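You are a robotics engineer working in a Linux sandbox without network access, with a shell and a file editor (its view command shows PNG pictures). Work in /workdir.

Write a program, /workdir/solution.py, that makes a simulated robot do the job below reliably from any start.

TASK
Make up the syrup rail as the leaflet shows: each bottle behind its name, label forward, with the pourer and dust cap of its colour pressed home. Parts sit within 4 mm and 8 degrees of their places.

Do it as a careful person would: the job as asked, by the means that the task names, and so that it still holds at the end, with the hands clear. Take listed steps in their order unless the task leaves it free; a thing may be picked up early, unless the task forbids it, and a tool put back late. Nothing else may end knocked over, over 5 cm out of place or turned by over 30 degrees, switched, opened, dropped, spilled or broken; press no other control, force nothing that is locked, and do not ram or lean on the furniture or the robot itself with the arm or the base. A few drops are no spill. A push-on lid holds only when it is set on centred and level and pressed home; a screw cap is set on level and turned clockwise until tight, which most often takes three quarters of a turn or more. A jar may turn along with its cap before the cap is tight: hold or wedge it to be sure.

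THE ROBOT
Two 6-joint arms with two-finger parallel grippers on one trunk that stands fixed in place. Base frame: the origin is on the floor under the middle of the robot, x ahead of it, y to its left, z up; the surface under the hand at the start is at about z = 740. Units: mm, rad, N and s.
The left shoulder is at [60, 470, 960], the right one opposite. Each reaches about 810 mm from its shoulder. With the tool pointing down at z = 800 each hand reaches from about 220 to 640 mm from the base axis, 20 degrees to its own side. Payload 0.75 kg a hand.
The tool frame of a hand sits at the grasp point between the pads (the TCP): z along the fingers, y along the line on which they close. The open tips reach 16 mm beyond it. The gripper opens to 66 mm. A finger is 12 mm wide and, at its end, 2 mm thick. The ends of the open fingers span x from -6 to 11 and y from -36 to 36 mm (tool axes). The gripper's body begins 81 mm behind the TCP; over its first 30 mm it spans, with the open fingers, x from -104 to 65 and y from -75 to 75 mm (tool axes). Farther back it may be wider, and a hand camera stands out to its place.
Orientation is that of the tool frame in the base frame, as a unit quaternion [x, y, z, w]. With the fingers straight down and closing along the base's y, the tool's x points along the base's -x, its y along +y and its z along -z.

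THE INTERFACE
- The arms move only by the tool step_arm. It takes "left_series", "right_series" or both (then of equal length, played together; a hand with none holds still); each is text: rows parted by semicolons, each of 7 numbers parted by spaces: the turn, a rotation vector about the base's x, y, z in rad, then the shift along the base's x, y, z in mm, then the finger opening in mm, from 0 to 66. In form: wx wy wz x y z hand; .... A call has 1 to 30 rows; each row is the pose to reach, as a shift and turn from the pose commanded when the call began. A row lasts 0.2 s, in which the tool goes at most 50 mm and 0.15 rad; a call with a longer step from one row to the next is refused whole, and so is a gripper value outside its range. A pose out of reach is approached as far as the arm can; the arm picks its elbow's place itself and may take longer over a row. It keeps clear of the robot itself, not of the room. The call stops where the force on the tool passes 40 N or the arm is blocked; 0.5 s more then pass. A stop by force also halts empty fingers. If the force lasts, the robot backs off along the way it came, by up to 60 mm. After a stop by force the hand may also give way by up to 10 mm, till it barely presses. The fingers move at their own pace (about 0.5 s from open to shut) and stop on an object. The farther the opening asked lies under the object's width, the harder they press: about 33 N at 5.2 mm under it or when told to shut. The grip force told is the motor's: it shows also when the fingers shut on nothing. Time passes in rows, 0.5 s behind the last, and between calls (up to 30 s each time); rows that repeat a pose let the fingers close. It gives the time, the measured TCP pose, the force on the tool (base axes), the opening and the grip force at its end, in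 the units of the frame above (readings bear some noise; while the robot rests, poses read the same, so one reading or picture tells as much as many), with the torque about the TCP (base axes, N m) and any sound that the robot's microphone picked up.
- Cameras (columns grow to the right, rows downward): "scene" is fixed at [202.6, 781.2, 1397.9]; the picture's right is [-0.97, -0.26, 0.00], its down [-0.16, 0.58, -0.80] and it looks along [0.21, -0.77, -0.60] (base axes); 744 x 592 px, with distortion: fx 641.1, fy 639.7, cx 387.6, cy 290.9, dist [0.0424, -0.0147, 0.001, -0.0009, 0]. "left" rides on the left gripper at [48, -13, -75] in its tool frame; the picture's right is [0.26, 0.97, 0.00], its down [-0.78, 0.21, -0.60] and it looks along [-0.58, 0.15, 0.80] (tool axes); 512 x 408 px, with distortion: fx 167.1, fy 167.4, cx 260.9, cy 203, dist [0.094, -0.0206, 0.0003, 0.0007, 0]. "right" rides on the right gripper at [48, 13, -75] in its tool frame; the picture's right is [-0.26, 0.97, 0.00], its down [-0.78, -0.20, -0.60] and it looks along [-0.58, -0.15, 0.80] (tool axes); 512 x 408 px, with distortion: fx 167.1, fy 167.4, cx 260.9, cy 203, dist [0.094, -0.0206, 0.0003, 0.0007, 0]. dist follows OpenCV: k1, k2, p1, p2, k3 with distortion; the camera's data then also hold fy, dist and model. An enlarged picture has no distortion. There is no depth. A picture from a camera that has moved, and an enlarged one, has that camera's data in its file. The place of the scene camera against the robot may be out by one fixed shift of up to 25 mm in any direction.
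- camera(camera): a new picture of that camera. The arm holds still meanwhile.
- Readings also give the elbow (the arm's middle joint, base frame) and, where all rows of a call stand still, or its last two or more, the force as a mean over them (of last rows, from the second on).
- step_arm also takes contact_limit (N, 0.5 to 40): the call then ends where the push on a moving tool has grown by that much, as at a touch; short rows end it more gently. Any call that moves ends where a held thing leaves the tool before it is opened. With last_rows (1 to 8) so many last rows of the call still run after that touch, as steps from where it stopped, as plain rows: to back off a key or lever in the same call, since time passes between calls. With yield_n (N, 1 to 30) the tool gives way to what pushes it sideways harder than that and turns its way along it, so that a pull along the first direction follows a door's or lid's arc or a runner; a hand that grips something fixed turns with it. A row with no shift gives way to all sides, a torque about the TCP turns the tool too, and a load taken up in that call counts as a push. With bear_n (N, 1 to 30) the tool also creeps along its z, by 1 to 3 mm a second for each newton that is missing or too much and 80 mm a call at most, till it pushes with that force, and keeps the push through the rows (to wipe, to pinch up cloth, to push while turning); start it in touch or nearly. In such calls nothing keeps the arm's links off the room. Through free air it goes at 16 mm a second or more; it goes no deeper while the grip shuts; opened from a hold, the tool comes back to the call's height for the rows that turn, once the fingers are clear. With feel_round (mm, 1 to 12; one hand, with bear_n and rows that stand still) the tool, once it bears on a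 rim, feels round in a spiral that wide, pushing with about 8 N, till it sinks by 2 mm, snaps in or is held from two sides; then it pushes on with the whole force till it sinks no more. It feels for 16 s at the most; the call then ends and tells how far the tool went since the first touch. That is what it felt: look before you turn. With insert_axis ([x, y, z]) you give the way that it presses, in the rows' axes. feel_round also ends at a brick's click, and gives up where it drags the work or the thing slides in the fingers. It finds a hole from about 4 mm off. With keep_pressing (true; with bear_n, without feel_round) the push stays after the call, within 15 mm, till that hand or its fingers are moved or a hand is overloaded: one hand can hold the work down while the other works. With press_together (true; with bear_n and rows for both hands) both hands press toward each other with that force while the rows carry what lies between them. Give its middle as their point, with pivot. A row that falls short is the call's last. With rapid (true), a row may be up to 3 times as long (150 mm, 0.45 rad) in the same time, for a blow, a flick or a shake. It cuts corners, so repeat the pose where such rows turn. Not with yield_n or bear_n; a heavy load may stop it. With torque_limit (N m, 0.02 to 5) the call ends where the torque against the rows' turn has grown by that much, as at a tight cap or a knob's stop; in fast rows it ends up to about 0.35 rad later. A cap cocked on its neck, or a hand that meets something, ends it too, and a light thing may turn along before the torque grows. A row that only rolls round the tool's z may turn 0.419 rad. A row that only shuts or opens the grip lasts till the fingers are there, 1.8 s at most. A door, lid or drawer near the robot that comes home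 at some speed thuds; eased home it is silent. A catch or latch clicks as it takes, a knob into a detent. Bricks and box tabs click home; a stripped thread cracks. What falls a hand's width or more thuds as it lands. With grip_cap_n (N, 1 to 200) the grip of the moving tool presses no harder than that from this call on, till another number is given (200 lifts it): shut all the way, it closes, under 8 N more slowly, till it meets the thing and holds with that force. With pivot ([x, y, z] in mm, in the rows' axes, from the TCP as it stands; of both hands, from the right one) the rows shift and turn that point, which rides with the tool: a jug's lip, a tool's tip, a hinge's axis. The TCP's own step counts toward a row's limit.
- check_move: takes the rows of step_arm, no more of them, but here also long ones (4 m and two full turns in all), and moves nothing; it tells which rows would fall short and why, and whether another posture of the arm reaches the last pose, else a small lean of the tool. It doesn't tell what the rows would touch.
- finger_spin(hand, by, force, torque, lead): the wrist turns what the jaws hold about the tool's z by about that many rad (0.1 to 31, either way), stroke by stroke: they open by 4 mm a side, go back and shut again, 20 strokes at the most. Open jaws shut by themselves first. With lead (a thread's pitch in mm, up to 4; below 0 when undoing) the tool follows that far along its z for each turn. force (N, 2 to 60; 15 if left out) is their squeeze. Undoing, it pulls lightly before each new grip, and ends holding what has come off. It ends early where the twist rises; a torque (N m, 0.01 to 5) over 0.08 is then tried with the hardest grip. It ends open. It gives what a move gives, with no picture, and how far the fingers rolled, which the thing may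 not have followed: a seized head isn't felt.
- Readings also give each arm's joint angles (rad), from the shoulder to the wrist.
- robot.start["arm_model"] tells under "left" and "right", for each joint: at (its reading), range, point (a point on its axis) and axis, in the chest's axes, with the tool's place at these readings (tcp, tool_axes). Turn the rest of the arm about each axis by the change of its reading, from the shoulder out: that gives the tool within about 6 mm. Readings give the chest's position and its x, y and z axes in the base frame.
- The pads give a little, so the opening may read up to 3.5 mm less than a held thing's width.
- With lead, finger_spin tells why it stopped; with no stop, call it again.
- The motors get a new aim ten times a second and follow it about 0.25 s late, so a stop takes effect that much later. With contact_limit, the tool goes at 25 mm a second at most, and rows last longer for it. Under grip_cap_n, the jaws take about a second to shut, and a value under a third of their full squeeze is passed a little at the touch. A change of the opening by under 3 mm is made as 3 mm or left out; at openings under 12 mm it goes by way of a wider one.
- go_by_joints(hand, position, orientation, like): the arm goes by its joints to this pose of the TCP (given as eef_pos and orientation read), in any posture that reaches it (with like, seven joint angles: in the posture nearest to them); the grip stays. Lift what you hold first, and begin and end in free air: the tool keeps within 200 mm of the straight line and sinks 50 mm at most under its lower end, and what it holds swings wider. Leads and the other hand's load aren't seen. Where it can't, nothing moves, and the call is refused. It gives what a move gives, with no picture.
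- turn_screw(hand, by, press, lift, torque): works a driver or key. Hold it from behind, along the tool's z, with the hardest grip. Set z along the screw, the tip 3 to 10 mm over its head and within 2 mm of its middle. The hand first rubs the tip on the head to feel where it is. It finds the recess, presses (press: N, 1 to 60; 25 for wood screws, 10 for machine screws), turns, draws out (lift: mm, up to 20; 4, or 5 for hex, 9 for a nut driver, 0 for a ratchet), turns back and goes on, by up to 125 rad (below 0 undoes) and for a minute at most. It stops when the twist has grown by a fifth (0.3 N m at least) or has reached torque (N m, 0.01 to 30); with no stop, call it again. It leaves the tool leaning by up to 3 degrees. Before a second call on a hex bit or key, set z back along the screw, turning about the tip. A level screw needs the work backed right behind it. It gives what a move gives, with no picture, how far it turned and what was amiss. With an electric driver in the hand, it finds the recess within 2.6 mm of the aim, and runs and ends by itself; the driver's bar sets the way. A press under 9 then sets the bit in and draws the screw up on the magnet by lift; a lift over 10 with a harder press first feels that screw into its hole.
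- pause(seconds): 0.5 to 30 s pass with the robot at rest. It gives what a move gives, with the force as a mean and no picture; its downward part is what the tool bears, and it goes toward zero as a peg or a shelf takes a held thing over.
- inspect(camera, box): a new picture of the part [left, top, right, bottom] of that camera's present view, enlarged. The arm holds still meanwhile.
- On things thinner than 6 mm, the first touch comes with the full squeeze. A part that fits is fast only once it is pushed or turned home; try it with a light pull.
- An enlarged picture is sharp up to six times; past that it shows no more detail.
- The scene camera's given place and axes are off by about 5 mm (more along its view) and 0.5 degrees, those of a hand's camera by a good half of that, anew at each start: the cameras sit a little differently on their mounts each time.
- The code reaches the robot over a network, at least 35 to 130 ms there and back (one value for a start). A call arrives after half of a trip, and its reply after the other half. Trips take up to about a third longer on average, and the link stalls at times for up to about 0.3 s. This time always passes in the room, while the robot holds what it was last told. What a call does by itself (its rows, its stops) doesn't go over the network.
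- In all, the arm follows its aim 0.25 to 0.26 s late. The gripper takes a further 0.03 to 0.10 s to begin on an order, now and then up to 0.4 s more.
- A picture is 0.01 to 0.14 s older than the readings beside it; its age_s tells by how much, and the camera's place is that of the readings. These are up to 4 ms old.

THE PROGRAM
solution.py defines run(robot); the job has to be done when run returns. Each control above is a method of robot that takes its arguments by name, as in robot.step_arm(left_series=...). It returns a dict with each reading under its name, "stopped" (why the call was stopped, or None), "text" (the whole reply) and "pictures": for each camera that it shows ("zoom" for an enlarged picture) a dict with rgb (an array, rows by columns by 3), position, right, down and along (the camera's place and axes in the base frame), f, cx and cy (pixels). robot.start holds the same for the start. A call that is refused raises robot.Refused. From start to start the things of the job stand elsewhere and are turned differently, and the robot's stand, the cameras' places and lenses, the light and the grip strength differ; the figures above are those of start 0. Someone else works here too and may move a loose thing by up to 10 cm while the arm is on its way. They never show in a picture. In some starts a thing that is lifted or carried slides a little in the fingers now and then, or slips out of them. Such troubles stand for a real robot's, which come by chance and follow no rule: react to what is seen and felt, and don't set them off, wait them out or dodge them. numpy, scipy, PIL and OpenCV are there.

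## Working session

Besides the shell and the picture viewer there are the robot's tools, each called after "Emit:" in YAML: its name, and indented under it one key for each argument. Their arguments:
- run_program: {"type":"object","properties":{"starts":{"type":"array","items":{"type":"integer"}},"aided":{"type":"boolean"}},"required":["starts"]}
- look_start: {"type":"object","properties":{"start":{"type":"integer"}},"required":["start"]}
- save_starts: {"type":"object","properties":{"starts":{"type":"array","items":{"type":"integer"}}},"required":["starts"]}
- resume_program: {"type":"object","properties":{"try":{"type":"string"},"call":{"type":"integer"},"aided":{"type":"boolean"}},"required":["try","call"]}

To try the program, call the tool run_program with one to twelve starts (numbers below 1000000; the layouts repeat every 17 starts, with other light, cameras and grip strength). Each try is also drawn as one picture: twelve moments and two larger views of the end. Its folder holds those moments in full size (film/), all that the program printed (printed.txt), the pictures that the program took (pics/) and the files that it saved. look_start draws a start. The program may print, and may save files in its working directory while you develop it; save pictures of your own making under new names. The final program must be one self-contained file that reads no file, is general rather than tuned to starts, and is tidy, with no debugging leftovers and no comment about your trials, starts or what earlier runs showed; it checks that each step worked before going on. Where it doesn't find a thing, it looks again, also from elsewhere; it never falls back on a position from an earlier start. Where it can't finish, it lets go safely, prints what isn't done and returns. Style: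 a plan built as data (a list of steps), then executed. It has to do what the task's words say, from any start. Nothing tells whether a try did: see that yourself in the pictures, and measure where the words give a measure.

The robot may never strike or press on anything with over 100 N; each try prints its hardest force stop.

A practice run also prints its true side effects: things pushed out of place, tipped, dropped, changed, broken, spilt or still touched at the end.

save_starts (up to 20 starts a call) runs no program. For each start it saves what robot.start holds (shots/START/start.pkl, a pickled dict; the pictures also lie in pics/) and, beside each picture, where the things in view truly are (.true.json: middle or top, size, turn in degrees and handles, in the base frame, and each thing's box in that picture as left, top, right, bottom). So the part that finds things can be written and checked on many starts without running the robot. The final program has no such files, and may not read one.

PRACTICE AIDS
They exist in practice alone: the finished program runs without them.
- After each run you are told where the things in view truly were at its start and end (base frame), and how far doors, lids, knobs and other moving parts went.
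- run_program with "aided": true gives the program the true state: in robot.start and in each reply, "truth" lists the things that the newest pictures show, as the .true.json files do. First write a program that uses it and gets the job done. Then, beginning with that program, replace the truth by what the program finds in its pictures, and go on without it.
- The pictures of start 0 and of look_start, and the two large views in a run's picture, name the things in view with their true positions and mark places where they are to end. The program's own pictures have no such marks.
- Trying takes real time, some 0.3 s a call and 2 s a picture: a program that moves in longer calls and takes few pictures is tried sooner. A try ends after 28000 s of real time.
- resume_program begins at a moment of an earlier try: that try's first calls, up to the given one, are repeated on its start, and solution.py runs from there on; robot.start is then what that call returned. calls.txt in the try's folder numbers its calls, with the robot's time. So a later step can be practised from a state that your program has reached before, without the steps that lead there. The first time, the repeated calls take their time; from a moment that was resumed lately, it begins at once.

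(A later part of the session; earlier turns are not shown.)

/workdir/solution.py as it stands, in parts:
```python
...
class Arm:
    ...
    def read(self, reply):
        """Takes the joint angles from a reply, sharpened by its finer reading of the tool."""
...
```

```bash
cd /workdir && ls && cat final.sh && ./final.sh && wc -l solution.py && awk 'length>120' solution.py | head && python3 -c "import ast;ast.parse(open('solution.py').read());print('ok')"
```

```text
build.sh
dev
final.sh
pics
runs
shots
solution.py
src
start0
tmp
#!/bin/bash
cd /workdir; cat src/[a-z]_*.py | grep -vE '^\s*note\(|#dev$' > solution.py; python3 -c "import solution"; grep -nE 'note|#dev' solution.py; wc -l solution.py
2123 solution.py
2123 solution.py
ok
```

```bash
cd /workdir && wc -l src/*.py && cat src/a_kin.py src/b_shapes.py src/b_things.py
```

```text
   156 src/a_kin.py
   166 src/b_shapes.py
   139 src/b_things.py
   242 src/c_view.py
   220 src/d_arm.py
   211 src/e_plan.py
   202 src/f_find.py
   365 src/g_bench.py
   404 src/h_work.py
    38 src/i_run.py
  2143 total
"""Makes up the syrup rail: bottles behind their names, then their pourers, then their dust caps.

Things are found by laying their shapes onto the hand cameras' pictures. Each part is measured again just
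before it is taken, in the fingers, and against the place that it goes into. The plan stands in run().
Lengths are in mm, angles in rad, and a pose is a 4 x 4 matrix in the base frame.
"""

import contextlib
import copy
import itertools

import cv2
import numpy as np
from scipy.optimize import least_squares
from scipy.sparse.csgraph import dijkstra
from scipy.spatial.transform import Rotation

# ---------------------------------------------------------------- geometry

UP = np.array([0.0, 0.0, 1.0])
HANDS = ("left", "right")
SIDE = {"left": -1.0, "right": 1.0}
SHOULDER = {"left": np.array([60.0, 470.0, 960.0]), "right": np.array([60.0, -470.0, 960.0])}
UPPER_ARM, UPPER_BEND, FOREARM, HAND = 305.85, 0.19595, 300.0, 199.9
JOINT_LOW = np.array([-1.5, -1.2, 0.4, -2.92, 0.17, -2.92])
JOINT_HIGH = np.array([1.7, 1.16, 2.7, 2.92, 2.1, 2.92])
FLANGE = np.array([[0.0, 0.0, 1.0], [0.0, 1.0, 0.0], [-1.0, 0.0, 0.0]])


def norm(v):
    return np.linalg.norm(v, axis=-1)


def unit(v):
    v = np.asarray(v, float)
    return v / np.maximum(norm(v), 1e-12)[..., None]


def wrap(angle):
    return (angle + np.pi) % (2 * np.pi) - np.pi


def heading(v):
    return np.arctan2(v[..., 1], v[..., 0])


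def level(angle):
    """The level unit vector with this heading."""
    return np.stack([np.cos(angle), np.sin(angle), np.zeros_like(angle)], -1)


def turn(axis, angle):
    """Rotation matrices about the x, y or z axis (0, 1, 2)."""
    angle = np.asarray(angle, float)
    i, j = (axis + 1) % 3, (axis + 2) % 3
    m = np.zeros(angle.shape + (3, 3))
    m[..., axis, axis] = 1
    m[..., i, i] = m[..., j, j] = np.cos(angle)
    m[..., j, i] = np.sin(angle)
    m[..., i, j] = -m[..., j, i]
    return m


def rot(vector):
    return Rotation.from_rotvec(vector).as_matrix()


def rotvec(matrix):
    return Rotation.from_matrix(matrix).as_rotvec()


def swing(a, b):
    """The shortest rotation that takes direction a to direction b."""
    c = np.cross(a, b)
    return rot(unit(c) * np.arctan2(norm(c), np.dot(a, b)))


def frame(position, axes=np.eye(3)):
    position, axes = np.asarray(position, float), np.asarray(axes, float)
    m = np.zeros(np.broadcast_shapes(position.shape[:-1], axes.shape[:-2]) + (4, 4))
    m[..., :3, :3], m[..., :3, 3], m[..., 3, 3] = axes, position, 1
    return m


def inverse(m):
    axes = np.swapaxes(m[..., :3, :3], -1, -2)
    return frame(-(axes @ m[..., :3, 3:])[..., 0], axes)


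def apply(m, points):
    return np.asarray(points, float) @ np.swapaxes(m[..., :3, :3], -1, -2) + (
        m[..., None, :3, 3] if m.ndim > 2 else m[:3, 3])


def shifted(m, by):
    return frame(m[..., :3, 3] + by, m[..., :3, :3])


def between(a, b, shares):
    """Poses on the straight way from a to b."""
    shares = np.asarray(shares, float)[:, None]
    spin = rotvec(b[:3, :3] @ a[:3, :3].T)
    return frame(a[:3, 3] + shares * (b[:3, 3] - a[:3, 3]), rot(shares * spin) @ a[:3, :3])


def tool_axes(yaw, tilt):
    """Fingers leaning by tilt from straight down toward the heading yaw, closing level."""
    return turn(2, yaw) @ turn(1, np.pi / 2 - np.asarray(tilt)) @ FLANGE


def chain(hand, q):
    """Tool pose, and a point on and the direction of each joint axis."""
    q, s = np.asarray(q, float), SIDE[hand]
    waist = turn(2, s * q[..., 0])
    elbow = SHOULDER[hand] + (waist @ turn(1, q[..., 1] + UPPER_BEND))[..., 2] * UPPER_ARM
    forearm = waist @ turn(1, q[..., 1] + q[..., 2] - np.pi / 2)
    wrist = elbow + forearm[..., 0] * FOREARM
    rolled = forearm @ turn(0, s * q[..., 3])
    flange = rolled @ turn(1, q[..., 4]) @ turn(0, s * q[..., 5])
    base = np.broadcast_to(SHOULDER[hand], elbow.shape)
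    points = np.stack([base, base, elbow, wrist, wrist, wrist], -2)
    axes = np.stack([s * waist[..., 2], waist[..., 1], waist[..., 1], s * forearm[..., 0],
                     rolled[..., 1], s * flange[..., 0]], -2)
    return frame(wrist + flange[..., 0] * HAND, flange @ FLANGE), points, axes


def forward(hand, q):
    return chain(hand, q)[0]


def levers(hand, q, point, direction):
    """Torque at each joint, in N m for each newton along direction at point."""
    _, points, axes = chain(hand, q)
    arms = np.asarray(point)[..., None, :] - points
    return (np.cross(arms, np.asarray(direction)[..., None, :]) * axes).sum(-1) / 1000


def solve(hand, tool):
    """Joint angles for tool poses, with the elbow up and the wrist bent forward; NaN out of reach."""
    s = SIDE[hand]
    d = tool[..., :3, 3] - HAND * tool[..., :3, 2] - SHOULDER[hand]
    span = norm(d)
    with np.errstate(invalid="ignore"):
        lift = np.arccos((UPPER_ARM ** 2 + span ** 2 - FOREARM ** 2) / (2 * UPPER_ARM * span))
        bend = np.arccos((span ** 2 - UPPER_ARM ** 2 - FOREARM ** 2) / (2 * UPPER_ARM * FOREARM))
    q1 = np.arctan2(norm(d[..., :2]), d[..., 2]) - lift - UPPER_BEND
    q2 = bend + UPPER_BEND
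    forearm = turn(2, heading(d)) @ turn(1, q1 + q2 - np.pi / 2)
    m = np.swapaxes(forearm, -1, -2) @ tool[..., :3, :3] @ FLANGE.T
    return np.stack([s * heading(d), q1, q2, s * np.arctan2(m[..., 1, 0], -m[..., 2, 0]),
                     np.arccos(np.clip(m[..., 0, 0], -1, 1)), s * np.arctan2(m[..., 0, 1], m[..., 0, 2])], -1)


def usable(q, spare=0.0):
    """Whether postures keep off the joints' ends, a stretched elbow and a straight wrist."""
    return ((q > JOINT_LOW + spare) & (q < JOINT_HIGH - spare)).all(-1)

# ---------------------------------------------------------------- shapes

TABLE = 740.0
DARK, TINT, SHINY, BRASS, HOLE, GLASS = range(6)
CORNERS = np.array(list(itertools.product((-1, 1), repeat=3)))


class Outline:
    """Points on the edges of a thing, the way along and out of each edge, and what it bounds."""

    def __init__(self):
        self.rows = [np.zeros((0, 10))]

    def add(self, points, along, out, look):
        points = np.atleast_2d(points)
        columns = [np.broadcast_to(v, points.shape) for v in (points, along, out)]
        self.rows.append(np.column_stack(columns + [np.full(len(points), look)]))

    def line(self, a, b, out, look, step):
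        a, b = np.asarray(a, float), np.asarray(b, float)
        n = max(1, int(norm(b - a) / step))
        self.add(a + (np.arange(n)[:, None] + 0.5) / n * (b - a), unit(b - a), out, look)

    def table(self):
        return np.vstack(self.rows)


def ring(n):
    return level((np.arange(n) + 0.5) * 2 * np.pi / n)


class Turned:
    """A round part: rows of height, radius and the look of the wall up to the next row.

    rods are the cylinders that it fills; bore is the radius of a mouth in its top.
    """

    def __init__(self, rows, step, rods, bore=None):
        self.z, self.r, self.look = np.array(rows, float).T
        self.step, self.length, self.rods, self.bore = step, self.z[-1], rods, bore
        self.normals = unit(np.c_[np.diff(self.z), -np.diff(self.r)])
        self.walls = np.flatnonzero(np.diff(self.z) > 0)
        self.middle = UP * self.length / 2

    def hulls(self, look=None):
        return [np.vstack([ring(16) * self.r[k] + UP * self.z[k] for k in (i, i + 1)])
                for i in self.walls if look in (None, self.look[i])]

    def outline(self, eye):
        edges, z, r = Outline(), self.z, self.r
        for i in self.walls:
            radial, axial = self.normals[i]
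            cosine = (r[i] - axial / radial * (eye[2] - z[i])) / max(norm(eye[:2]), 1e-6)
            for side in (-1, 1) if abs(cosine) < 1 else ():
                e = level(heading(eye) + side * np.arccos(cosine))
                edges.line(e * r[i] + UP * z[i], e * r[i + 1] + UP * z[i + 1],
                           e * radial + UP * axial, self.look[i], self.step)
        for i in range(1, len(z) - 1):
            e = ring(max(1, int(2 * np.pi * r[i] / self.step)))
            points = e * r[i] + UP * z[i]
            a, b = (e * radial + UP * axial for radial, axial in self.normals[i - 1:i + 1])
            turning = ((eye - points) * a).sum(1) * ((eye - points) * b).sum(1) < 0
            edges.add(points[turning], np.cross(UP, e[turning]), unit(a + b)[turning], self.look[i])
        rows = edges.table()
        edges.rows = [rows[~self.hides(eye, rows[:, :3], rows[:, 9])]]
        if self.bore and eye[2] - self.length > 0.3 * norm(eye[:2]):
            e = ring(40)
            for e, radius in ((e, self.bore), (e[e @ eye > r[-2]], r[-2])):
                edges.add(e * radius + UP * self.length, np.cross(UP, e), e, SHINY)
        return edges.table()

    def hides(self, eye, points, looks):
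        """Which points lie behind the part, or before a wall of their own look."""
        i, d = self.walls, (points - eye)[:, None]
        slope = np.diff(self.r)[i] / np.diff(self.z)[i]
        dz = np.where(np.abs(d[..., 2]) < 1e-6, 1e-6, d[..., 2])
        ends = np.sort([(self.z[k] - eye[2]) / dz for k in (i, i + 1)], 0)
        low, high = ends[0], np.minimum(ends[1], np.where(looks[:, None] == self.look[i], 9, 1))
        r0, dr = self.r[i] + slope * (eye[2] - self.z[i]), slope * dz
        bend = (d[..., :2] ** 2).sum(-1) - dr ** 2
        nearest = (r0 * dr - d[..., :2] @ eye[:2]) / np.where(np.abs(bend) < 1e-6, 1e-6, bend)
        t = np.stack([low, high, np.clip(nearest, low, high)])
        depth = (r0 + dr * t - norm(eye[:2] + t[..., None] * d[..., :2])).max(0)
        return ((depth > 0.1) & (low < high)).any(1)


class Holder:
    """A dark bar with a row of five holes along its x; the origin is the middle of its top."""

    def __init__(self, size, pitch, radius, depth, plate=None):
        self.size, self.radius, self.depth, self.plate = np.array(size, float), radius, depth, plate
        self.holes = np.outer(np.arange(-2, 3), [pitch, 0, 0])
        self.middle = -UP * size[2] / 2

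    def hulls(self, look=None):
        return [self.middle + CORNERS * self.size / 2]

    def outline(self, eye):
        edges, axes, half = Outline(), np.eye(3), self.size / 2
        for i, j, k in ((0, 1, 2), (1, 2, 0), (2, 0, 1)):
            for a, b in itertools.product((axes[j], -axes[j]), (axes[k], -axes[k])):
                middle = self.middle + (a + b) * half
                if ((eye - middle) @ a > 0) != ((eye - middle) @ b > 0):
                    out = b if (eye - middle) @ a > 0 else a
                    wider = (a + b) * [1, 1, 0] * (middle[2] < 1 - self.size[2] and bool(self.plate))
                    edges.line(middle + wider - axes[i] * half, middle + wider + axes[i] * half,
                               out, DARK, 4)
        if self.plate and eye[1] < -self.size[1]:
            width, top, bottom = self.plate
            y = -half[1] - 0.3
            edges.line([-width, y, top], [width, y, top], UP, BRASS, 4)
            edges.line([-width, y, bottom], [width, y, bottom], -UP, BRASS, 4)
        e = ring(int(1.4 * self.radius))
        for hole in self.holes:
            edges.add(hole + e * self.radius, np.cross(UP, e), e, HOLE)
        return edges.table()


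class Fingers:
    """Both fingers at one opening, in the tool's frame."""

    middle = np.zeros(3)

    def __init__(self, gap):
        self.gap = gap

    def sides(self, points):
        return [(np.array(points, float) + [0, self.gap / 2, 0]) * [1, s, 1] for s in (-1, 1)]

    def hulls(self, look=None):
        cuts = [[(x, y, z) for x in xs for y in ys] for z, xs, ys in (
            (16.2, (-2.7, 7.7), (-0.2, 2.2)), (-20, (-16, 14.5), (3.4, 19.2)), (-52, (-31, 28), (6.6, 30)),
            (-84, (-31, 20), (0, 36)))]
        return [hull for a, b in zip(cuts, cuts[1:]) for hull in self.sides(a + b)]

    def outline(self, eye):
        edges = Outline()
        for a, b, c, d, e in self.sides([(7.45, 0, 16), (-2.45, 0, 16), (-15.65, 3.65, -20),
                                         (7.45, 2, 16), (14.2, 18.85, -20)]):
            edges.line(a, b, UP, DARK, 0.5)
            edges.line(b, c, [-1, 0, 0], DARK, 1.2)
            edges.line(d, e, [0, np.sign(e[1]), 0], DARK, 1.2)
        return edges.table()


class Leaflet:
    """A leaning board; the origin is the middle of its foot, and z runs up its face."""

    size = np.array([420.0, 6.0, 306.0])
    middle = np.array([0.0, 3.0, 153.0])
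    lean = frame(0 * UP, turn(0, -0.54))
    hulls = Holder.hulls


RAIL = Holder((380, 76, 32), 74, 25.5, 22, plate=(182, -6, -25.8))
BLOCK = Holder((250, 48, 18), 50, 9, 13)
LEAFLET = Leaflet()
BOTTLE = Turned([(z, r, GLASS) for z, r in ((0, 0), (0, 22.8), (3, 25), (90, 25), (101, 21.9), (110, 15.9), (117, 12),
                                            (133.5, 12), (133.5, 13.2), (140, 13.2), (140, 0))],
                2.0, [(0, 104, 25), (104, 140, 13.5)], bore=8.9)
POURER = Turned([(0, 0, DARK), (0, 6.5, DARK)] + [(z, 8.5 if z % 4 else 7, DARK) for z in range(4, 18, 2)]
                + [(20, 7, TINT), (20, 13.35, TINT), (32, 13.35, TINT), (35, 5.5, SHINY), (35, 4.5, SHINY),
                   (50, 4.5, SHINY), (68, 3, SHINY), (68, 0, SHINY)], 0.8, [(0, 20, 9), (20, 34, 13.5), (34, 68, 4.5)])
CAP = Turned([(0, 0, TINT), (0, 9, TINT), (3, 9, TINT), (3.8, 7.8, TINT), (29, 7, TINT),
              (32, 5.07, TINT), (32, 0, TINT)], 0.8, [(0, 32, 8.5)])

# ---------------------------------------------------------------- things

SYRUPS = {"green": "mint", "yellow": "honey", "red": "berry", "purple": "violet", "blue": "orgeat"}
LABEL_SPAN = np.radians(70)


class Grip:
    """Where on a part's axis the pads close, how far the hand leans from that axis, and how near its tips."""

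    def __init__(self, height, pitch, deep, width, cost):
        self.height, self.pitch, self.width, self.cost = height, pitch, width, cost
        self.opening = min(width + 16, 66)
        self.tool = frame(UP * height, tool_axes(0.0, pitch)) @ frame([-1 - deep / 8, 0, -deep])

    def holds(self, gap):
        return 0.88 * self.width - 2.5 < gap < self.width + 1.6


class Kind:
    """A sort of part.

    lies: the height and tilt at which it lies; likeness: the least score by which it is recognised;
    fallen: further grips for when it has fallen over.
    """

    def __init__(self, name, shape, lies, weight, likeness, grips, fallen=()):
        self.name, self.shape, self.lies, self.weight, self.likeness = name, shape, lies, weight, likeness
        self.grips, self.fallen = ([Grip(*grip) for grip in rows] for rows in (grips, fallen))

    def suits(self, grip, place):
        """A bottle's neck is no hold where it lies, and from a flat hand at its neck no well can be seen."""
        by_neck = self is BOTTLES and grip in self.grips
        return not by_neck or (place.pose[2, 2] > 0.9 and (grip.pitch < 0.9 or not place.sink))

    def standing(self, spot):
        return Place(frame(np.r_[spot[:2], TABLE]))

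    def lying(self, spot, yaw, lies=None):
        height, tilt = lies or self.lies
        return Place(frame(np.r_[spot[:2], TABLE + height], turn(2, yaw) @ turn(1, tilt)) @ frame(-self.shape.middle))

    def askew(self, spot):
        """Places at any tilt, also propped up or on top of something."""
        return [self.lying(spot, yaw, (self.lies[0] + lift, tilt)) for lift in (3, 21)
                for tilt in np.linspace(0, np.pi, 9)
                for yaw in np.linspace(0, 2 * np.pi, 1 + int(20 * np.sin(tilt)), endpoint=False)]


BOTTLES = Kind("bottle", BOTTLE, (25, np.pi / 2), 2.5, 0.58,
               [(135, pitch, 0, 26.4, cost) for pitch, cost in (
                   (0.5, 0), (0.3, 0.2), (0.75, 0.9), (0, 1.0), (-0.5, 2))]
               + [(125, pitch, 7, 24, cost) for pitch, cost in ((1.0, 3), (1.25, 4))],
               [(80, pitch, 4, 50, 1) for pitch in (0.6, 0.85, 1.1, 1.35, 1.57, -0.85, -1.1)]
               + [(60, pitch, 6, 50, 2) for pitch in (1.85, 2.1, 2.35, 2.6, -1.4, -1.75, -2.05, -2.3, -2.55)])
POURERS = Kind("pourer", POURER, (13.4, np.pi / 2), 0.1, 0.47,
               [(29, pitch, 8, 26.7, cost) for pitch, cost in (
                   (0.5, 0), (0.25, 0.2), (0, 0.5), (0.75, 0.1), (0.95, 0.3), (1.2, 0.6), (1.57, 1.2),
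                   (-0.4, 2.5), (-0.95, 2.5), (-1.25, 2), (-1.57, 2))],
               [(44, pitch, 11, 9, 5) for pitch in (0.6, 1.0, 1.57, 2.1, -1.0, -1.57, -2.1)])
CAPS = Kind("dust cap", CAP, (8.2, 1.62), 0.03, 0.72,
            [(16, pitch, 8, 15, cost) for pitch, cost in ((0.5, 0), (0.25, 0.1), (0, 0.4), (0.75, 0.1), (-0.4, 2.5))]
            + [(16, pitch, 11.5, 15, cost) for pitch, cost in (
                (0.9, 0.6), (1.05, 0.6), (1.3, 0.8), (1.57, 1.2), (-0.95, 2.5), (-1.25, 2), (-1.57, 2))],
            [(16, pitch, 11.5, 15, 2) for pitch in (1.9, 2.2, -1.9, -2.2)])


class Thing:
    """Something on the table. It is found when its pose is known, and sure as long as it is seen there."""

    colour = None

    def __init__(self, name, shape, pose=None):
        self.name, self.shape, self.pose = name, shape, pose
        self.sure, self.searches = False, 0

    @property
    def middle(self):
        return apply(self.pose, self.shape.middle)

    def envelope(self, rim):
        points = apply(self.pose, np.vstack(self.shape.hulls()))
        return points + unit(points - self.middle) * rim


class Place:
    """Where a part can rest: on the table, or in a base, in whose frame its pose then is.

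    The part goes in by sink, and what lies under its own height sunk is hidden there.
    """

    def __init__(self, local, base=None, sink=0.0, sunk=-1.0):
        self.local, self.base, self.sink, self.sunk = local, base, sink, sunk

    @property
    def pose(self):
        return self.local if self.base is None else self.on(self.base.pose)

    @property
    def rim(self):
        """The place of a part that has not gone in, but leans in the mouth."""
        return Place(shifted(self.local, UP * 6), self.base, self.sink, self.sunk)

    def leaning(self):
        """Poses in which a part may lean in the mouth."""
        return self.rim.pose @ frame(UP * self.sink, rot(ring(8) * 0.17)) @ frame(-UP * self.sink)

    def on(self, base_pose):
        """The upright pose under the mouth of a base that stands so."""
        pose = base_pose @ self.local
        return frame(apply(pose, UP * self.sink) - UP * self.sink, turn(2, heading(pose[:3, 0])))


class Part(Thing):
    """A bottle, pourer or cap. A bottle's x points at the middle of its label, to within doubt."""

    def __init__(self, kind, colour, home):
        super().__init__(f"{SYRUPS[colour] if kind is BOTTLES else colour} {kind.name}", kind.shape)
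        self.kind, self.colour, self.home = kind, colour, home
        self.place, self.doubt, self.tries = None, np.pi, 0
        self.seated = self.snapped = False

    @property
    def upright(self):
        return self.pose[2, 2] > 0.9

    @property
    def propped(self):
        return not self.upright and self.middle[2] > TABLE + self.kind.lies[0] + 5

    @property
    def twist(self):
        """By how much it is turned from its home."""
        return wrap(heading(self.pose[:3, 0]) - heading(self.home.pose[:3, 0]))

    def rest(self, place, pose):
        self.place = self.home if place.local is self.home.local else place
        self.pose, self.sure = pose, True
        self.seated &= self.place is self.home
```

```bash
cd /workdir && cat src/c_view.py src/d_arm.py
```

```text
# ---------------------------------------------------------------- pictures

HUES = {"green": 2.15, "yellow": 0.82, "red": -0.02, "purple": -1.55, "blue": -2.48}
PALEST = {"green": 0.05, "yellow": 0.12, "red": 0.17, "purple": 0.05, "blue": 0.05}
EDGES = np.array([(0, 1, 0), (1, 1, 0.25), (0, 0, 0.7), (1, 2, 0), (0, 4, 1.2), (0, 1, 0.6)])
CHROMA = np.float32([[1, -0.5, -0.5], [0, 0.866, -0.866], [0, 0, 0]])


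def chroma(rgb, hue):
    return rgb @ np.float32(level(hue) @ CHROMA)


def tinted(rgb, colour):
    along, across = chroma(rgb, HUES[colour]), chroma(rgb, HUES[colour] + np.pi / 2)
    return (along > np.maximum(PALEST[colour], 0.22 * rgb.max(-1))) & (np.abs(across) < 0.3 * along)


def darkness(rgb):
    return np.clip((0.58 - rgb.min(-1)) / 0.15, -1, 1)


def camera_pose(picture):
    u, _, v = np.linalg.svd(np.array([picture[k] for k in ("right", "down", "along")], float).T)
    return frame(picture["position"], u @ v)


class View:
    """A picture in shares of the table's white, with its camera's pose and what blocks its sight."""

    def __init__(self, picture, pose, white):
        self.rgb = cv2.GaussianBlur(picture["rgb"] / np.float32(white), (0, 0), 0.7)
        self.pose, self.size = pose, np.array(self.rgb.shape[1::-1])
        self.focal = np.array([picture["f"], picture.get("fy", picture["f"])])
        self.centre = np.array([picture["cx"], picture["cy"]])
        self.lens = picture.get("dist")
        self.blind, self.stacks = np.zeros(self.rgb.shape[:2], bool), {}

    @property
    def eye(self):
        return self.pose[:3, 3]

    def bent(self, x, y):
        if self.lens is None:
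            return np.stack([x, y], -1)
        k1, k2, p1, p2, k3 = self.lens
        r2 = np.minimum(x * x + y * y, 3.6)
        gain = 1 + r2 * (k1 + r2 * (k2 + r2 * k3))
        return np.stack([x * gain + 2 * p1 * x * y + p2 * (r2 + 2 * x * x),
                         y * gain + 2 * p2 * x * y + p1 * (r2 + 2 * y * y)], -1)

    def pixels(self, points):
        local = (np.asarray(points, float) - self.eye) @ self.pose[:3, :3]
        depth = np.maximum(local[..., 2], 1e-2)
        return self.bent(local[..., 0] / depth, local[..., 1] / depth) * self.focal + self.centre

    def rays(self, pixels):
        flat = wanted = (np.asarray(pixels, float) - self.centre) / self.focal
        for _ in range(10):
            flat = flat + 0.85 * (wanted - self.bent(flat[..., 0], flat[..., 1]))
        return unit(np.insert(flat, 2, 1.0, axis=-1) @ self.pose[:3, :3].T)

    def ground(self, pixels, height):
        rays = self.rays(pixels)
        return self.eye + rays * ((height - self.eye[2]) / np.minimum(rays[..., 2:], -1e-3))

    def at(self, image, pixels):
        """The nearest values of an image, zero outside it."""
        index = np.clip(pixels + 0.5, 0, self.size - 1).astype(int)
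        within = (pixels > 1).all(-1) & (pixels < self.size - 2).all(-1)
        values = image[index[..., 1], index[..., 0]]
        return values * within.reshape(within.shape + (1,) * (image.ndim - 2))

    def paint(self, shape, pose, look=None, grow=0):
        mask = np.zeros(self.rgb.shape[:2], np.uint8)
        for hull in shape.hulls(look):
            points = apply(pose, hull)
            if self.lens is not None and len(points) < 20:
                shares = np.linspace(0, 1, 6)[:, None, None, None]
                points = (points[:, None] * shares + points * (1 - shares)).reshape(-1, 3)
            points = points[(points - self.eye) @ self.pose[:3, 2] > 3]
            if len(points) > 2:
                corners = cv2.convexHull((np.clip(self.pixels(points), -4e3, 4e3) * 8).astype(np.int32))
                cv2.fillConvexPoly(mask, corners, 1, shift=3)
                if grow:
                    cv2.polylines(mask, [corners], True, 1, 2 * grow, shift=3)
        return mask > 0

    def hidden(self, things, grow=2):
        """Where the fingers or any of these things lie in the picture, with a rim of grow mm."""
        return np.any([self.blind] + [self.paint(thing.shape, thing.pose, grow=int(1 + grow * self.scale(thing.middle)))
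                                      for thing in things], 0)

    def scale(self, point):
        """Pixels for each mm at a point."""
        return self.focal[0] / max(norm(point - self.eye), 60)

    def faces(self, point):
        return unit(point - self.eye) @ self.pose[:3, 2] > 0.4

    def layers(self, colour):
        """Darkness, the strength of a colour (of brass if none is given), and three tones."""
        if colour not in self.stacks:
            tint = chroma(self.rgb, HUES[colour or "yellow"])
            self.stacks[colour] = np.dstack([-self.rgb.min(2), tint, np.sqrt(self.rgb)])
        return self.stacks[colour]

    def trace(self, shape, pose, sunk=-np.inf):
        """The outline above the height sunk: points in the room and in the picture, normals and looks."""
        rows = shape.outline(apply(inverse(pose), self.eye))
        rows = rows[rows[:, 2] > sunk]
        points = apply(pose, rows[:, :3])
        pixels = self.pixels(points)
        along, out = (self.pixels(points + 0.1 * rows[:, k:k + 3] @ pose[:3, :3].T) - pixels
                      for k in (3, 6))
        normals = unit(along[:, ::-1] * [1, -1])
        normals *= np.where((normals * out).sum(1) < 0, -1, 1)[:, None]
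        return points, pixels, normals, rows[:, 9].astype(int)

    def slopes(self, points, normals, middle):
        """By how many pixels an outline moves outward for each mm of shift and each rad of turn about middle."""
        moves = self.pixels(points[:, None] + 0.01 * np.eye(3)) - self.pixels(points)[:, None]
        slopes = 100 * (moves * normals[:, None]).sum(2)
        return np.c_[slopes, np.cross(points - middle, slopes)]


class Fit:
    """A shape laid onto the edges in a picture, by a search about a guess and then by least squares.

    spread: how far the shift (mm) and the turn (rad) may lie from the guess, along the given axes.
    """

    def __init__(self, view, shape, guess, spread, colour=None, search=0.0, blind=False, sunk=-np.inf, axes=np.eye(3)):
        self.view, self.shape, self.pose, self.guess, self.sunk = view, shape, guess, guess, sunk
        self.open = ~(view.blind | blind)
        axes = np.kron(np.eye(2), axes)
        self.prior = axes / np.repeat(spread, 6 // len(spread)) ** 2 @ axes.T
        self.seen = self.match = 0.0
        self.weight = self.prior
        middle = apply(guess, shape.middle)
        if not view.faces(middle):
            points, pixels, _, _ = view.trace(shape, guess, sunk)
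            if not view.at(self.open, pixels).any():
                return
            middle = points[view.at(self.open, pixels)].mean(0)
        self.near, self.slack = view.scale(middle) > 1.2, max(1.2, 0.25 * view.scale(middle))
        self.layers, sight = view.layers(colour), middle - view.eye
        self.close_in(2.5 * self.search(sight, search / norm(sight)) if search else 0.0)

    def close_in(self, reach):
        for length in np.geomspace(max(reach, 4 * self.slack), 1.6 * self.slack, 6):
            self.settle(length)

    def move(self, change):
        middle = apply(self.pose, self.shape.middle)
        self.pose = frame(middle + change[:3], rot(change[3:])) @ shifted(self.pose, -middle)

    def polished(self):
        """The best of this fit and of others that start from poses scattered about it."""
        best, scatter = self, np.linalg.inv(self.prior + np.diag([0.3] * 3 + [150] * 3))
        for change in np.random.default_rng(0).multivariate_normal(np.zeros(6), scatter, 30):
            if not 0.15 < best.match < 0.8:
                break
            other = copy.copy(best)
            other.move(change)
            other.close_in(0)
            if other.match > best.match + 0.02:
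                best = other
        return best

    def trace(self, pose):
        """The outline; from afar, without the fine edges of shiny things."""
        outline = self.view.trace(self.shape, pose, self.sunk)
        return [column[(outline[3] != SHINY) | self.near] for column in outline]

    def strength(self, looks, drops):
        """How strong edges are: by the drop in their look's layer or, from near by, by any change of tone."""
        layer, gain, any_edge = EDGES[looks].T
        own = drops[:, np.arange(len(looks)), layer.astype(int)]
        return np.maximum(gain * own, self.near * any_edge * norm(drops[..., 2:]))

    def search(self, sight, angle):
        """Tries turns about the eye and other distances; gives the step between tries in pixels."""
        view, best = self.view, -1.0
        span = norm(view.pixels(view.eye + sight + unit(np.cross(sight, view.pose[:3, 1])) * norm(sight) * angle)
                    - view.pixels(view.eye + sight))
        count = int(np.clip(span / 1.5, 2, 12))
        step = span / count
        soft = cv2.GaussianBlur(self.layers, (0, 0), max(0.5 * step, 0.7))
        slopes = np.stack([cv2.Sobel(soft, -1, k, 1 - k, ksize=1, scale=-max(step, 1.5) / 2) for k in (1, 0)], -1)
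        across = unit(np.cross(sight, view.pose[:3, 1]))
        steps = np.linspace(-angle, angle, 2 * count + 1)
        turns = rot((steps[:, None, None] * across + steps[:, None] * np.cross(unit(sight), across)).reshape(-1, 3))
        rolls = (0,) if self.prior[5, 5] > 1000 or isinstance(self.shape, Turned) else (-0.06, -0.03, 0, 0.03, 0.06)
        middle = view.eye + sight
        for roll, farther in itertools.product(rolls, np.clip(angle, 0, 0.06) * np.array([0, -0.7, 0.7])):
            pose = frame(middle + sight * farther, rot(unit(sight) * roll)) @ shifted(self.guess, -middle)
            points, _, normals, looks = (a[::max(1, len(a) // 120)] for a in self.trace(pose))
            pixels = view.pixels(view.eye + (points - view.eye) @ np.swapaxes(turns, 1, 2))
            index = np.clip(pixels + 0.5, 0, view.size - 1).astype(int)
            strength = self.strength(looks, np.einsum("tplk,pk->tpl", slopes[index[..., 1], index[..., 0]], normals))
            scores = (strength / (strength + 0.08) * view.at(self.open, pixels)).sum(1) / max(len(points), 1)
            if scores.max() > best:
                best = scores.max()
                self.pose = frame(view.eye, turns[scores.argmax()]) @ shifted(pose, -view.eye)
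        return step

    def settle(self, length):
        """Finds each edge within length pixels of the outline and moves the shape to them."""
        view = self.view
        points, pixels, normals, looks = self.trace(self.pose)
        shown = view.at(self.open, pixels + normals * 2) & view.at(self.open, pixels - normals * 2)
        self.seen = shown.sum() / max(len(shown), 1)
        if shown.sum() < 8:
            self.match = 0.0
            return
        points, pixels, normals, looks = (a[shown] for a in (points, pixels, normals, looks))
        steps = np.arange(-length - 1.5, length + 1.6, 0.5)
        grid, along = pixels + steps[:, None, None] * normals, normals[:, ::-1] * [1, -1]
        values = sum(cv2.remap(self.layers, np.float32(grid + aside * along), None, cv2.INTER_LINEAR,
                               borderMode=cv2.BORDER_REPLICATE) for aside in (-1.5, 0, 1.5)) / 3
        strength, steps = self.strength(looks, values[:-4] - values[4:]).T, steps[2:-2]
        peak = np.clip((strength * np.exp(-0.5 * (steps / length) ** 2)).argmax(1), 1, len(steps) - 2)
        a, b, c = (strength[np.arange(len(peak)), peak + k] for k in (-1, 0, 1))
        misses = steps[peak] + 0.5 * np.clip(0.5 * (a - c) / np.minimum(a - 2 * b + c, -1e-6), -1, 1)
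        trust = (np.maximum(b, 0) / (np.maximum(b, 0) + 0.04)) ** 2 * (b + 0.1 * np.abs(b) >= np.maximum(a, c))
        middle = apply(self.pose, self.shape.middle)
        slopes = view.slopes(points, normals, middle)
        off = np.r_[middle - apply(self.guess, self.shape.middle), rotvec(self.pose[:3, :3] @ self.guess[:3, :3].T)]
        change = np.zeros(6)
        for _ in range(6):
            weights = trust / (1 + ((misses - slopes @ change) / (length / 2.5)) ** 2) ** 2
            self.weight = (slopes.T * weights) @ slopes + self.prior
            change = np.linalg.solve(self.weight, (slopes.T * weights) @ misses - self.prior @ off)
        self.move(change)
        self.match = np.mean((trust > 0.25) & (np.abs(misses - slopes @ change) < self.slack))
        self.last = points, pixels, normals, looks, misses - slopes @ change, trust  #dev


def best_of(fits):
    """The first of some fits, or another that is clearly better; polished."""
    return max(fits, key=lambda fit: fit.match + 0.05 * (fit is fits[0])).polished()

# ---------------------------------------------------------------- arms

STIFFNESS = np.array([200.0, 265.0, 227.0, 55.0, 115.0, 10.0])


class Trouble(Exception):
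    """A step that did not go as it should."""


class Hopeless(Exception):
    """A step that is not worth another try."""


def straight(hand, start, goal):
    """Joint angles along the straight way between two tool poses."""
    count = int(max(norm(goal[:3, 3] - start[:3, 3]) / 15, norm(rotvec(goal[:3, :3] @ start[:3, :3].T)) / 0.1)) + 1
    path = solve(hand, between(start, goal, np.arange(count + 1) / count))
    if not usable(path[1:], -0.06).all() or np.abs(np.diff(path, axis=0)).max() > 1:
        raise Trouble("the straight way is out of reach")
    return path[1:]


class Arm:
    """One arm with its camera. Angles and poses are true ones: readings plus measured offsets.

    part is what its fingers hold, and held is that part's pose in the tool's frame. aim is the last command;
    a stop resets it, so the misses of the next moves correct it, by the shares in adrift.
    """

    def __init__(self, robot, hand):
        self.robot, self.hand, self.offsets = robot, hand, np.zeros(6)
        self.opening, self.load, self.cast, self.sounds = 66.0, 0.0, np.ones(3), ""
        self.part = self.held = None
        self.learned, self.doubts = np.zeros((2, 6)), np.tile(np.diag([0.004, 0.002]) ** 2, (6, 1, 1))
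        self.read(robot.start)
        self.aim, self.adrift = self.reading + self.lead(self.reading, 0), []
        self.wide = robot.start["pictures"][hand]
        self.mount = inverse(self.tool) @ camera_pose(self.wide)

    @property
    def joints(self):
        return self.reading + self.offsets

    @property
    def tool(self):
        return forward(self.hand, self.joints)

    @property
    def balls(self):
        """Balls that fill the hand and what it holds."""
        if self.part is None:
            return hand_balls(self.hand, self.opening)
        return np.vstack([hand_balls(self.hand, self.gap), part_balls(self.part.shape, self.held)])

    def read(self, reply):
        """Takes the joint angles from a reply, sharpened by its finer reading of the tool."""
        hand = self.hand
        q = np.delete(reply[hand + "_joint angles"], 2).astype(float)
        tool, points, axes = chain(hand, q)
        turned = Rotation.from_quat(reply[hand + "_orientation"]).as_matrix() @ tool[:3, :3].T
        slopes = np.c_[np.cross(axes, tool[:3, 3] - points) / 0.12, axes / 0.0008].T
        miss = np.r_[(reply[hand + "_eef_pos"] - tool[:3, 3]) / 0.12, rotvec(turned) / 0.0008]
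        self.reading = q + np.linalg.solve(slopes.T @ slopes + np.eye(6) / 0.0006 ** 2, slopes.T @ miss)
        self.gap, self.force = reply[hand + "_finger_gap"], np.array(reply[hand + "_force"], float)
        self.stopped = reply.get("stopped")
        self.sounds += str(reply.get("heard", ""))

    def call(self, control, **arguments):
        try:
            return getattr(self.robot, control)(**arguments)
        except self.robot.Refused as refusal:
            raise Trouble(f"{control} was refused: {refusal}") from None

    def lead(self, q, direction, push=0.0):
        """How far the command has to lie ahead of each joint: for weight, friction and a push down."""
        tool, points, _ = chain(self.hand, q)
        wrist = levers(self.hand, q, points[..., 3, :], -UP)
        hand = levers(self.hand, q, tool[..., :3, 3], -UP) - wrist
        sag = wrist * [0, 0.048, 0.023, 0, 0, 0] + hand * [0, 0.008, 0.010, 0.04, 0.019, 0]
        friction = np.array([2.2, 8.3, 7.3, 2.2, 4.4, 2.2]) / 1000 + np.abs(wrist) * [0, 0.022, 0, 0, 0, 0]
        bias, extra = self.learned
        give = (wrist + hand) * (push - self.load) / STIFFNESS
        return np.maximum(friction + extra, 0) * direction + bias - sag + give

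    def rows_between(self, a, b, length, angle):
        tools = forward(self.hand, a + np.linspace(0, 1, 9)[:, None] * (b - a))
        shift = norm(np.diff(tools[:, :3, 3], axis=0)).max()
        spin = norm(rotvec(tools[1:, :3, :3] @ np.swapaxes(tools[:-1, :3, :3], 1, 2))).max()
        n = int(max(8 * shift / length, 8 * spin / angle, np.abs(b - a).max() / 0.2)) + 1
        return a + np.arange(1, n + 1)[:, None] / n * (b - a)

    def send(self, commands, **options):
        """Plays joint commands as rows of step_arm; gives the reason if they were stopped."""
        commands = np.vstack([self.rows_between(a, b, 47, 0.14)
                              for a, b in zip(np.vstack([self.aim, commands]), commands)])
        for first in range(0, len(commands), 30):
            part = commands[first:first + 30]
            origin, tools = forward(self.hand, self.aim), forward(self.hand, part)
            rows = np.c_[rotvec(tools[:, :3, :3] @ origin[:3, :3].T), tools[:, :3, 3] - origin[:3, 3],
                         np.full(len(part), self.opening)]
            series = ";".join(" ".join(f"{v:.5f}" for v in row) for row in rows)
            self.read(self.call("step_arm", **{self.hand + "_series": series}, **options))
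            self.aim = part[-1]
            if self.stopped or np.abs(self.reading - self.aim).max() > 0.2:
                self.aim, self.adrift = self.reading + self.lead(self.reading, 0), [1 / 4, 1 / 3, 1 / 2, 1]
                return self.stopped or "it fell short"
        return None

    def follow(self, path, pace=32.0, free=True, ease=False, **options):
        """Goes through a list of joint angles at about pace mm a row; free, it touches nothing."""
        start, commands = self.reading, [self.aim]
        path = np.vstack([start, np.asarray(path) - self.offsets])
        for a, b in zip(path, path[1:]):
            direction = np.clip((b - a) / 0.0015, -1, 1)
            rows = self.rows_between(a, b, pace, min(pace / 290, 0.11))
            commands += list(rows + self.lead(rows, direction))
        last, rest = commands[-1], commands[-2] - commands[-1]
        shares = 0.6 ** np.arange(1, 12 if ease else 2)
        tail = [last + rest * share for share in shares if np.abs(rest).max() * share > 0.0007]
        stopped = self.send(commands[1:-1] + tail + [last, last, path[-1] + self.lead(path[-1], 0)], **options)
        if stopped:
            raise Trouble(f"the {self.hand} arm stopped: {stopped}")
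        if free and self.adrift:
            self.aim = self.aim - self.adrift.pop() * (path[-1] - self.reading)
        elif free:
            self.learn(path[-1] - self.reading, direction, norm(self.reading - start))

    def learn(self, misses, direction, way):
        """Corrects each joint's bias and friction by how far it missed its goal: a Kalman filter."""
        self.doubts += np.diag([0.0004 + 0.004 * min(way, 0.7), 0.0003 + 0.001 * min(way, 0.7)]) ** 2
        for k in np.flatnonzero(np.abs(direction) == 1):
            slope = np.array([1, direction[k]])
            gain = self.doubts[k] @ slope / (slope @ self.doubts[k] @ slope + 0.002 ** 2)
            self.learned[:, k] += gain * np.clip(misses[k], -0.012, 0.012)
            self.doubts[k] -= np.outer(gain, slope @ self.doubts[k])

    def bear(self, goal, forces):
        """Aims at a pose while pushing straight down with one force after the other."""
        q = solve(self.hand, goal) - self.offsets
        direction = np.sign(solve(self.hand, shifted(goal, -UP)) - self.offsets - q)
        return self.send([q + self.lead(q, direction, force) for force in forces])

    def move(self, goal, within=None, pace=16.0, **options):
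        """Goes straight to a pose; with within, it eases in and corrects until its tip is that near."""
        tip = np.zeros(3) if self.part is None else self.held[:3, 3]
        for _ in range(4 if within else 1):
            self.follow(straight(self.hand, self.tool, goal), pace, ease=bool(within), **options)
            if not within or norm((apply(self.tool, tip) - apply(goal, tip)) * [1, 1, 0.5]) < within:
                break

    def grip(self, opening, **options):
        self.opening = opening
        self.send(np.tile(self.aim, (3, 1)), **options)
        return self.gap

    def look(self, points=None):
        """A picture from the hand, enlarged to hold the given points if there are any."""
        if points is None:
            picture = self.call("camera", camera=self.hand)["pictures"][self.hand]
        else:
            wide = self.view(self.wide, self.tool)
            pixels = np.clip(wide.pixels(points), 0, wide.size)
            low, high = pixels.min(0), pixels.max(0)
            half = wide.size * np.clip(((high - low) / wide.size).max(), 1 / 6, 0.98) / 2
            middle = np.clip((low + high) / 2, half, wide.size - half)
            box = [int(round(v)) for v in np.r_[middle - half, middle + half]]
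            picture = self.call("inspect", camera=self.hand, box=box)["pictures"]["zoom"]
        bright = np.percentile((picture["rgb"][::4, ::4] / self.cast).min(2), 90)
        return self.view(picture, self.tool, self.cast * max(bright, 130))

    def view(self, picture, tool, white=1):
        view = View(picture, tool @ self.mount, white)
        view.blind = view.paint(Fingers(self.gap), tool, grow=int(3 + view.focal[0] / 150))
        return view

    def balance(self):
        """Takes the camera's colour cast from the white table."""
        view = self.look()
        pixels = view.pixels(FIELD[30:110:2, 80:250:2] + UP * TABLE)
        colours = view.at(view.rgb, pixels)[view.at(~view.blind, pixels)]
        white = self.cast * np.median(colours[colours.min(1) >= np.median(colours.min(1))], 0)
        self.cast = white / white.mean()

    def find_fingers(self):
        """How well the fingers' edges were found, and where they say that the camera sits."""
        fingers = Fingers(self.gap)
        view = self.look(apply(self.tool, np.vstack(fingers.sides([(14, 14, -8), (-14, 0, -8), (0, 0, 30)]))))
        view.blind[:] = False
        fit = Fit(view, fingers, self.tool, (6, 0.0003), search=8)
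        return fit.match, inverse(fit.pose) @ view.pose


def calibrate(arms, sightings, rail):
    """Joint offsets, camera tilts and the rail's pose that best explain the rail's sightings."""

    def unpack(x):
        return (frame(rail[:3, 3] + [x[0], x[1], 0], turn(2, x[2]) @ rail[:3, :3]),
                dict(zip(HANDS, x[3:].reshape(2, 9))))

    def misses(x):
        pose, errors = unpack(x)
        result = [x[3:] / np.tile([0.01, 0.01, 0.01, 0.03, 0.03, 0.04, 0.005, 0.005, 0.005], 2), x[:3] / [300, 300, 1]]
        for hand, reading, seen, root in sightings:
            camera = forward(hand, reading + errors[hand][:6]) @ frame(0 * UP, rot(errors[hand][6:])) @ arms[hand].mount
            found = camera @ seen
            shift = apply(found, RAIL.middle) - apply(pose, RAIL.middle)
            result.append(root @ np.r_[shift, rotvec(found[:3, :3] @ pose[:3, :3].T)])
        return np.concatenate(result)

    x = least_squares(misses, np.zeros(21), loss="soft_l1", x_scale=np.r_[1, 1, [0.003] * 19]).x
    return unpack(x)


def sighting(hand, reading, fit):
    """What calibrate needs of a fit of the rail: its doubt includes the play in the arm."""
    lever = np.cross(np.eye(3), apply(fit.pose, RAIL.middle) - fit.view.eye).T
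    play = np.block([[np.eye(3) * 0.7, lever * 0.006], [np.zeros((3, 3)), np.eye(3) * 0.006]])
    doubt = np.linalg.inv(fit.weight) + play @ play.T
    return hand, reading, inverse(fit.view.pose) @ fit.pose, np.linalg.inv(np.linalg.cholesky(doubt))
```

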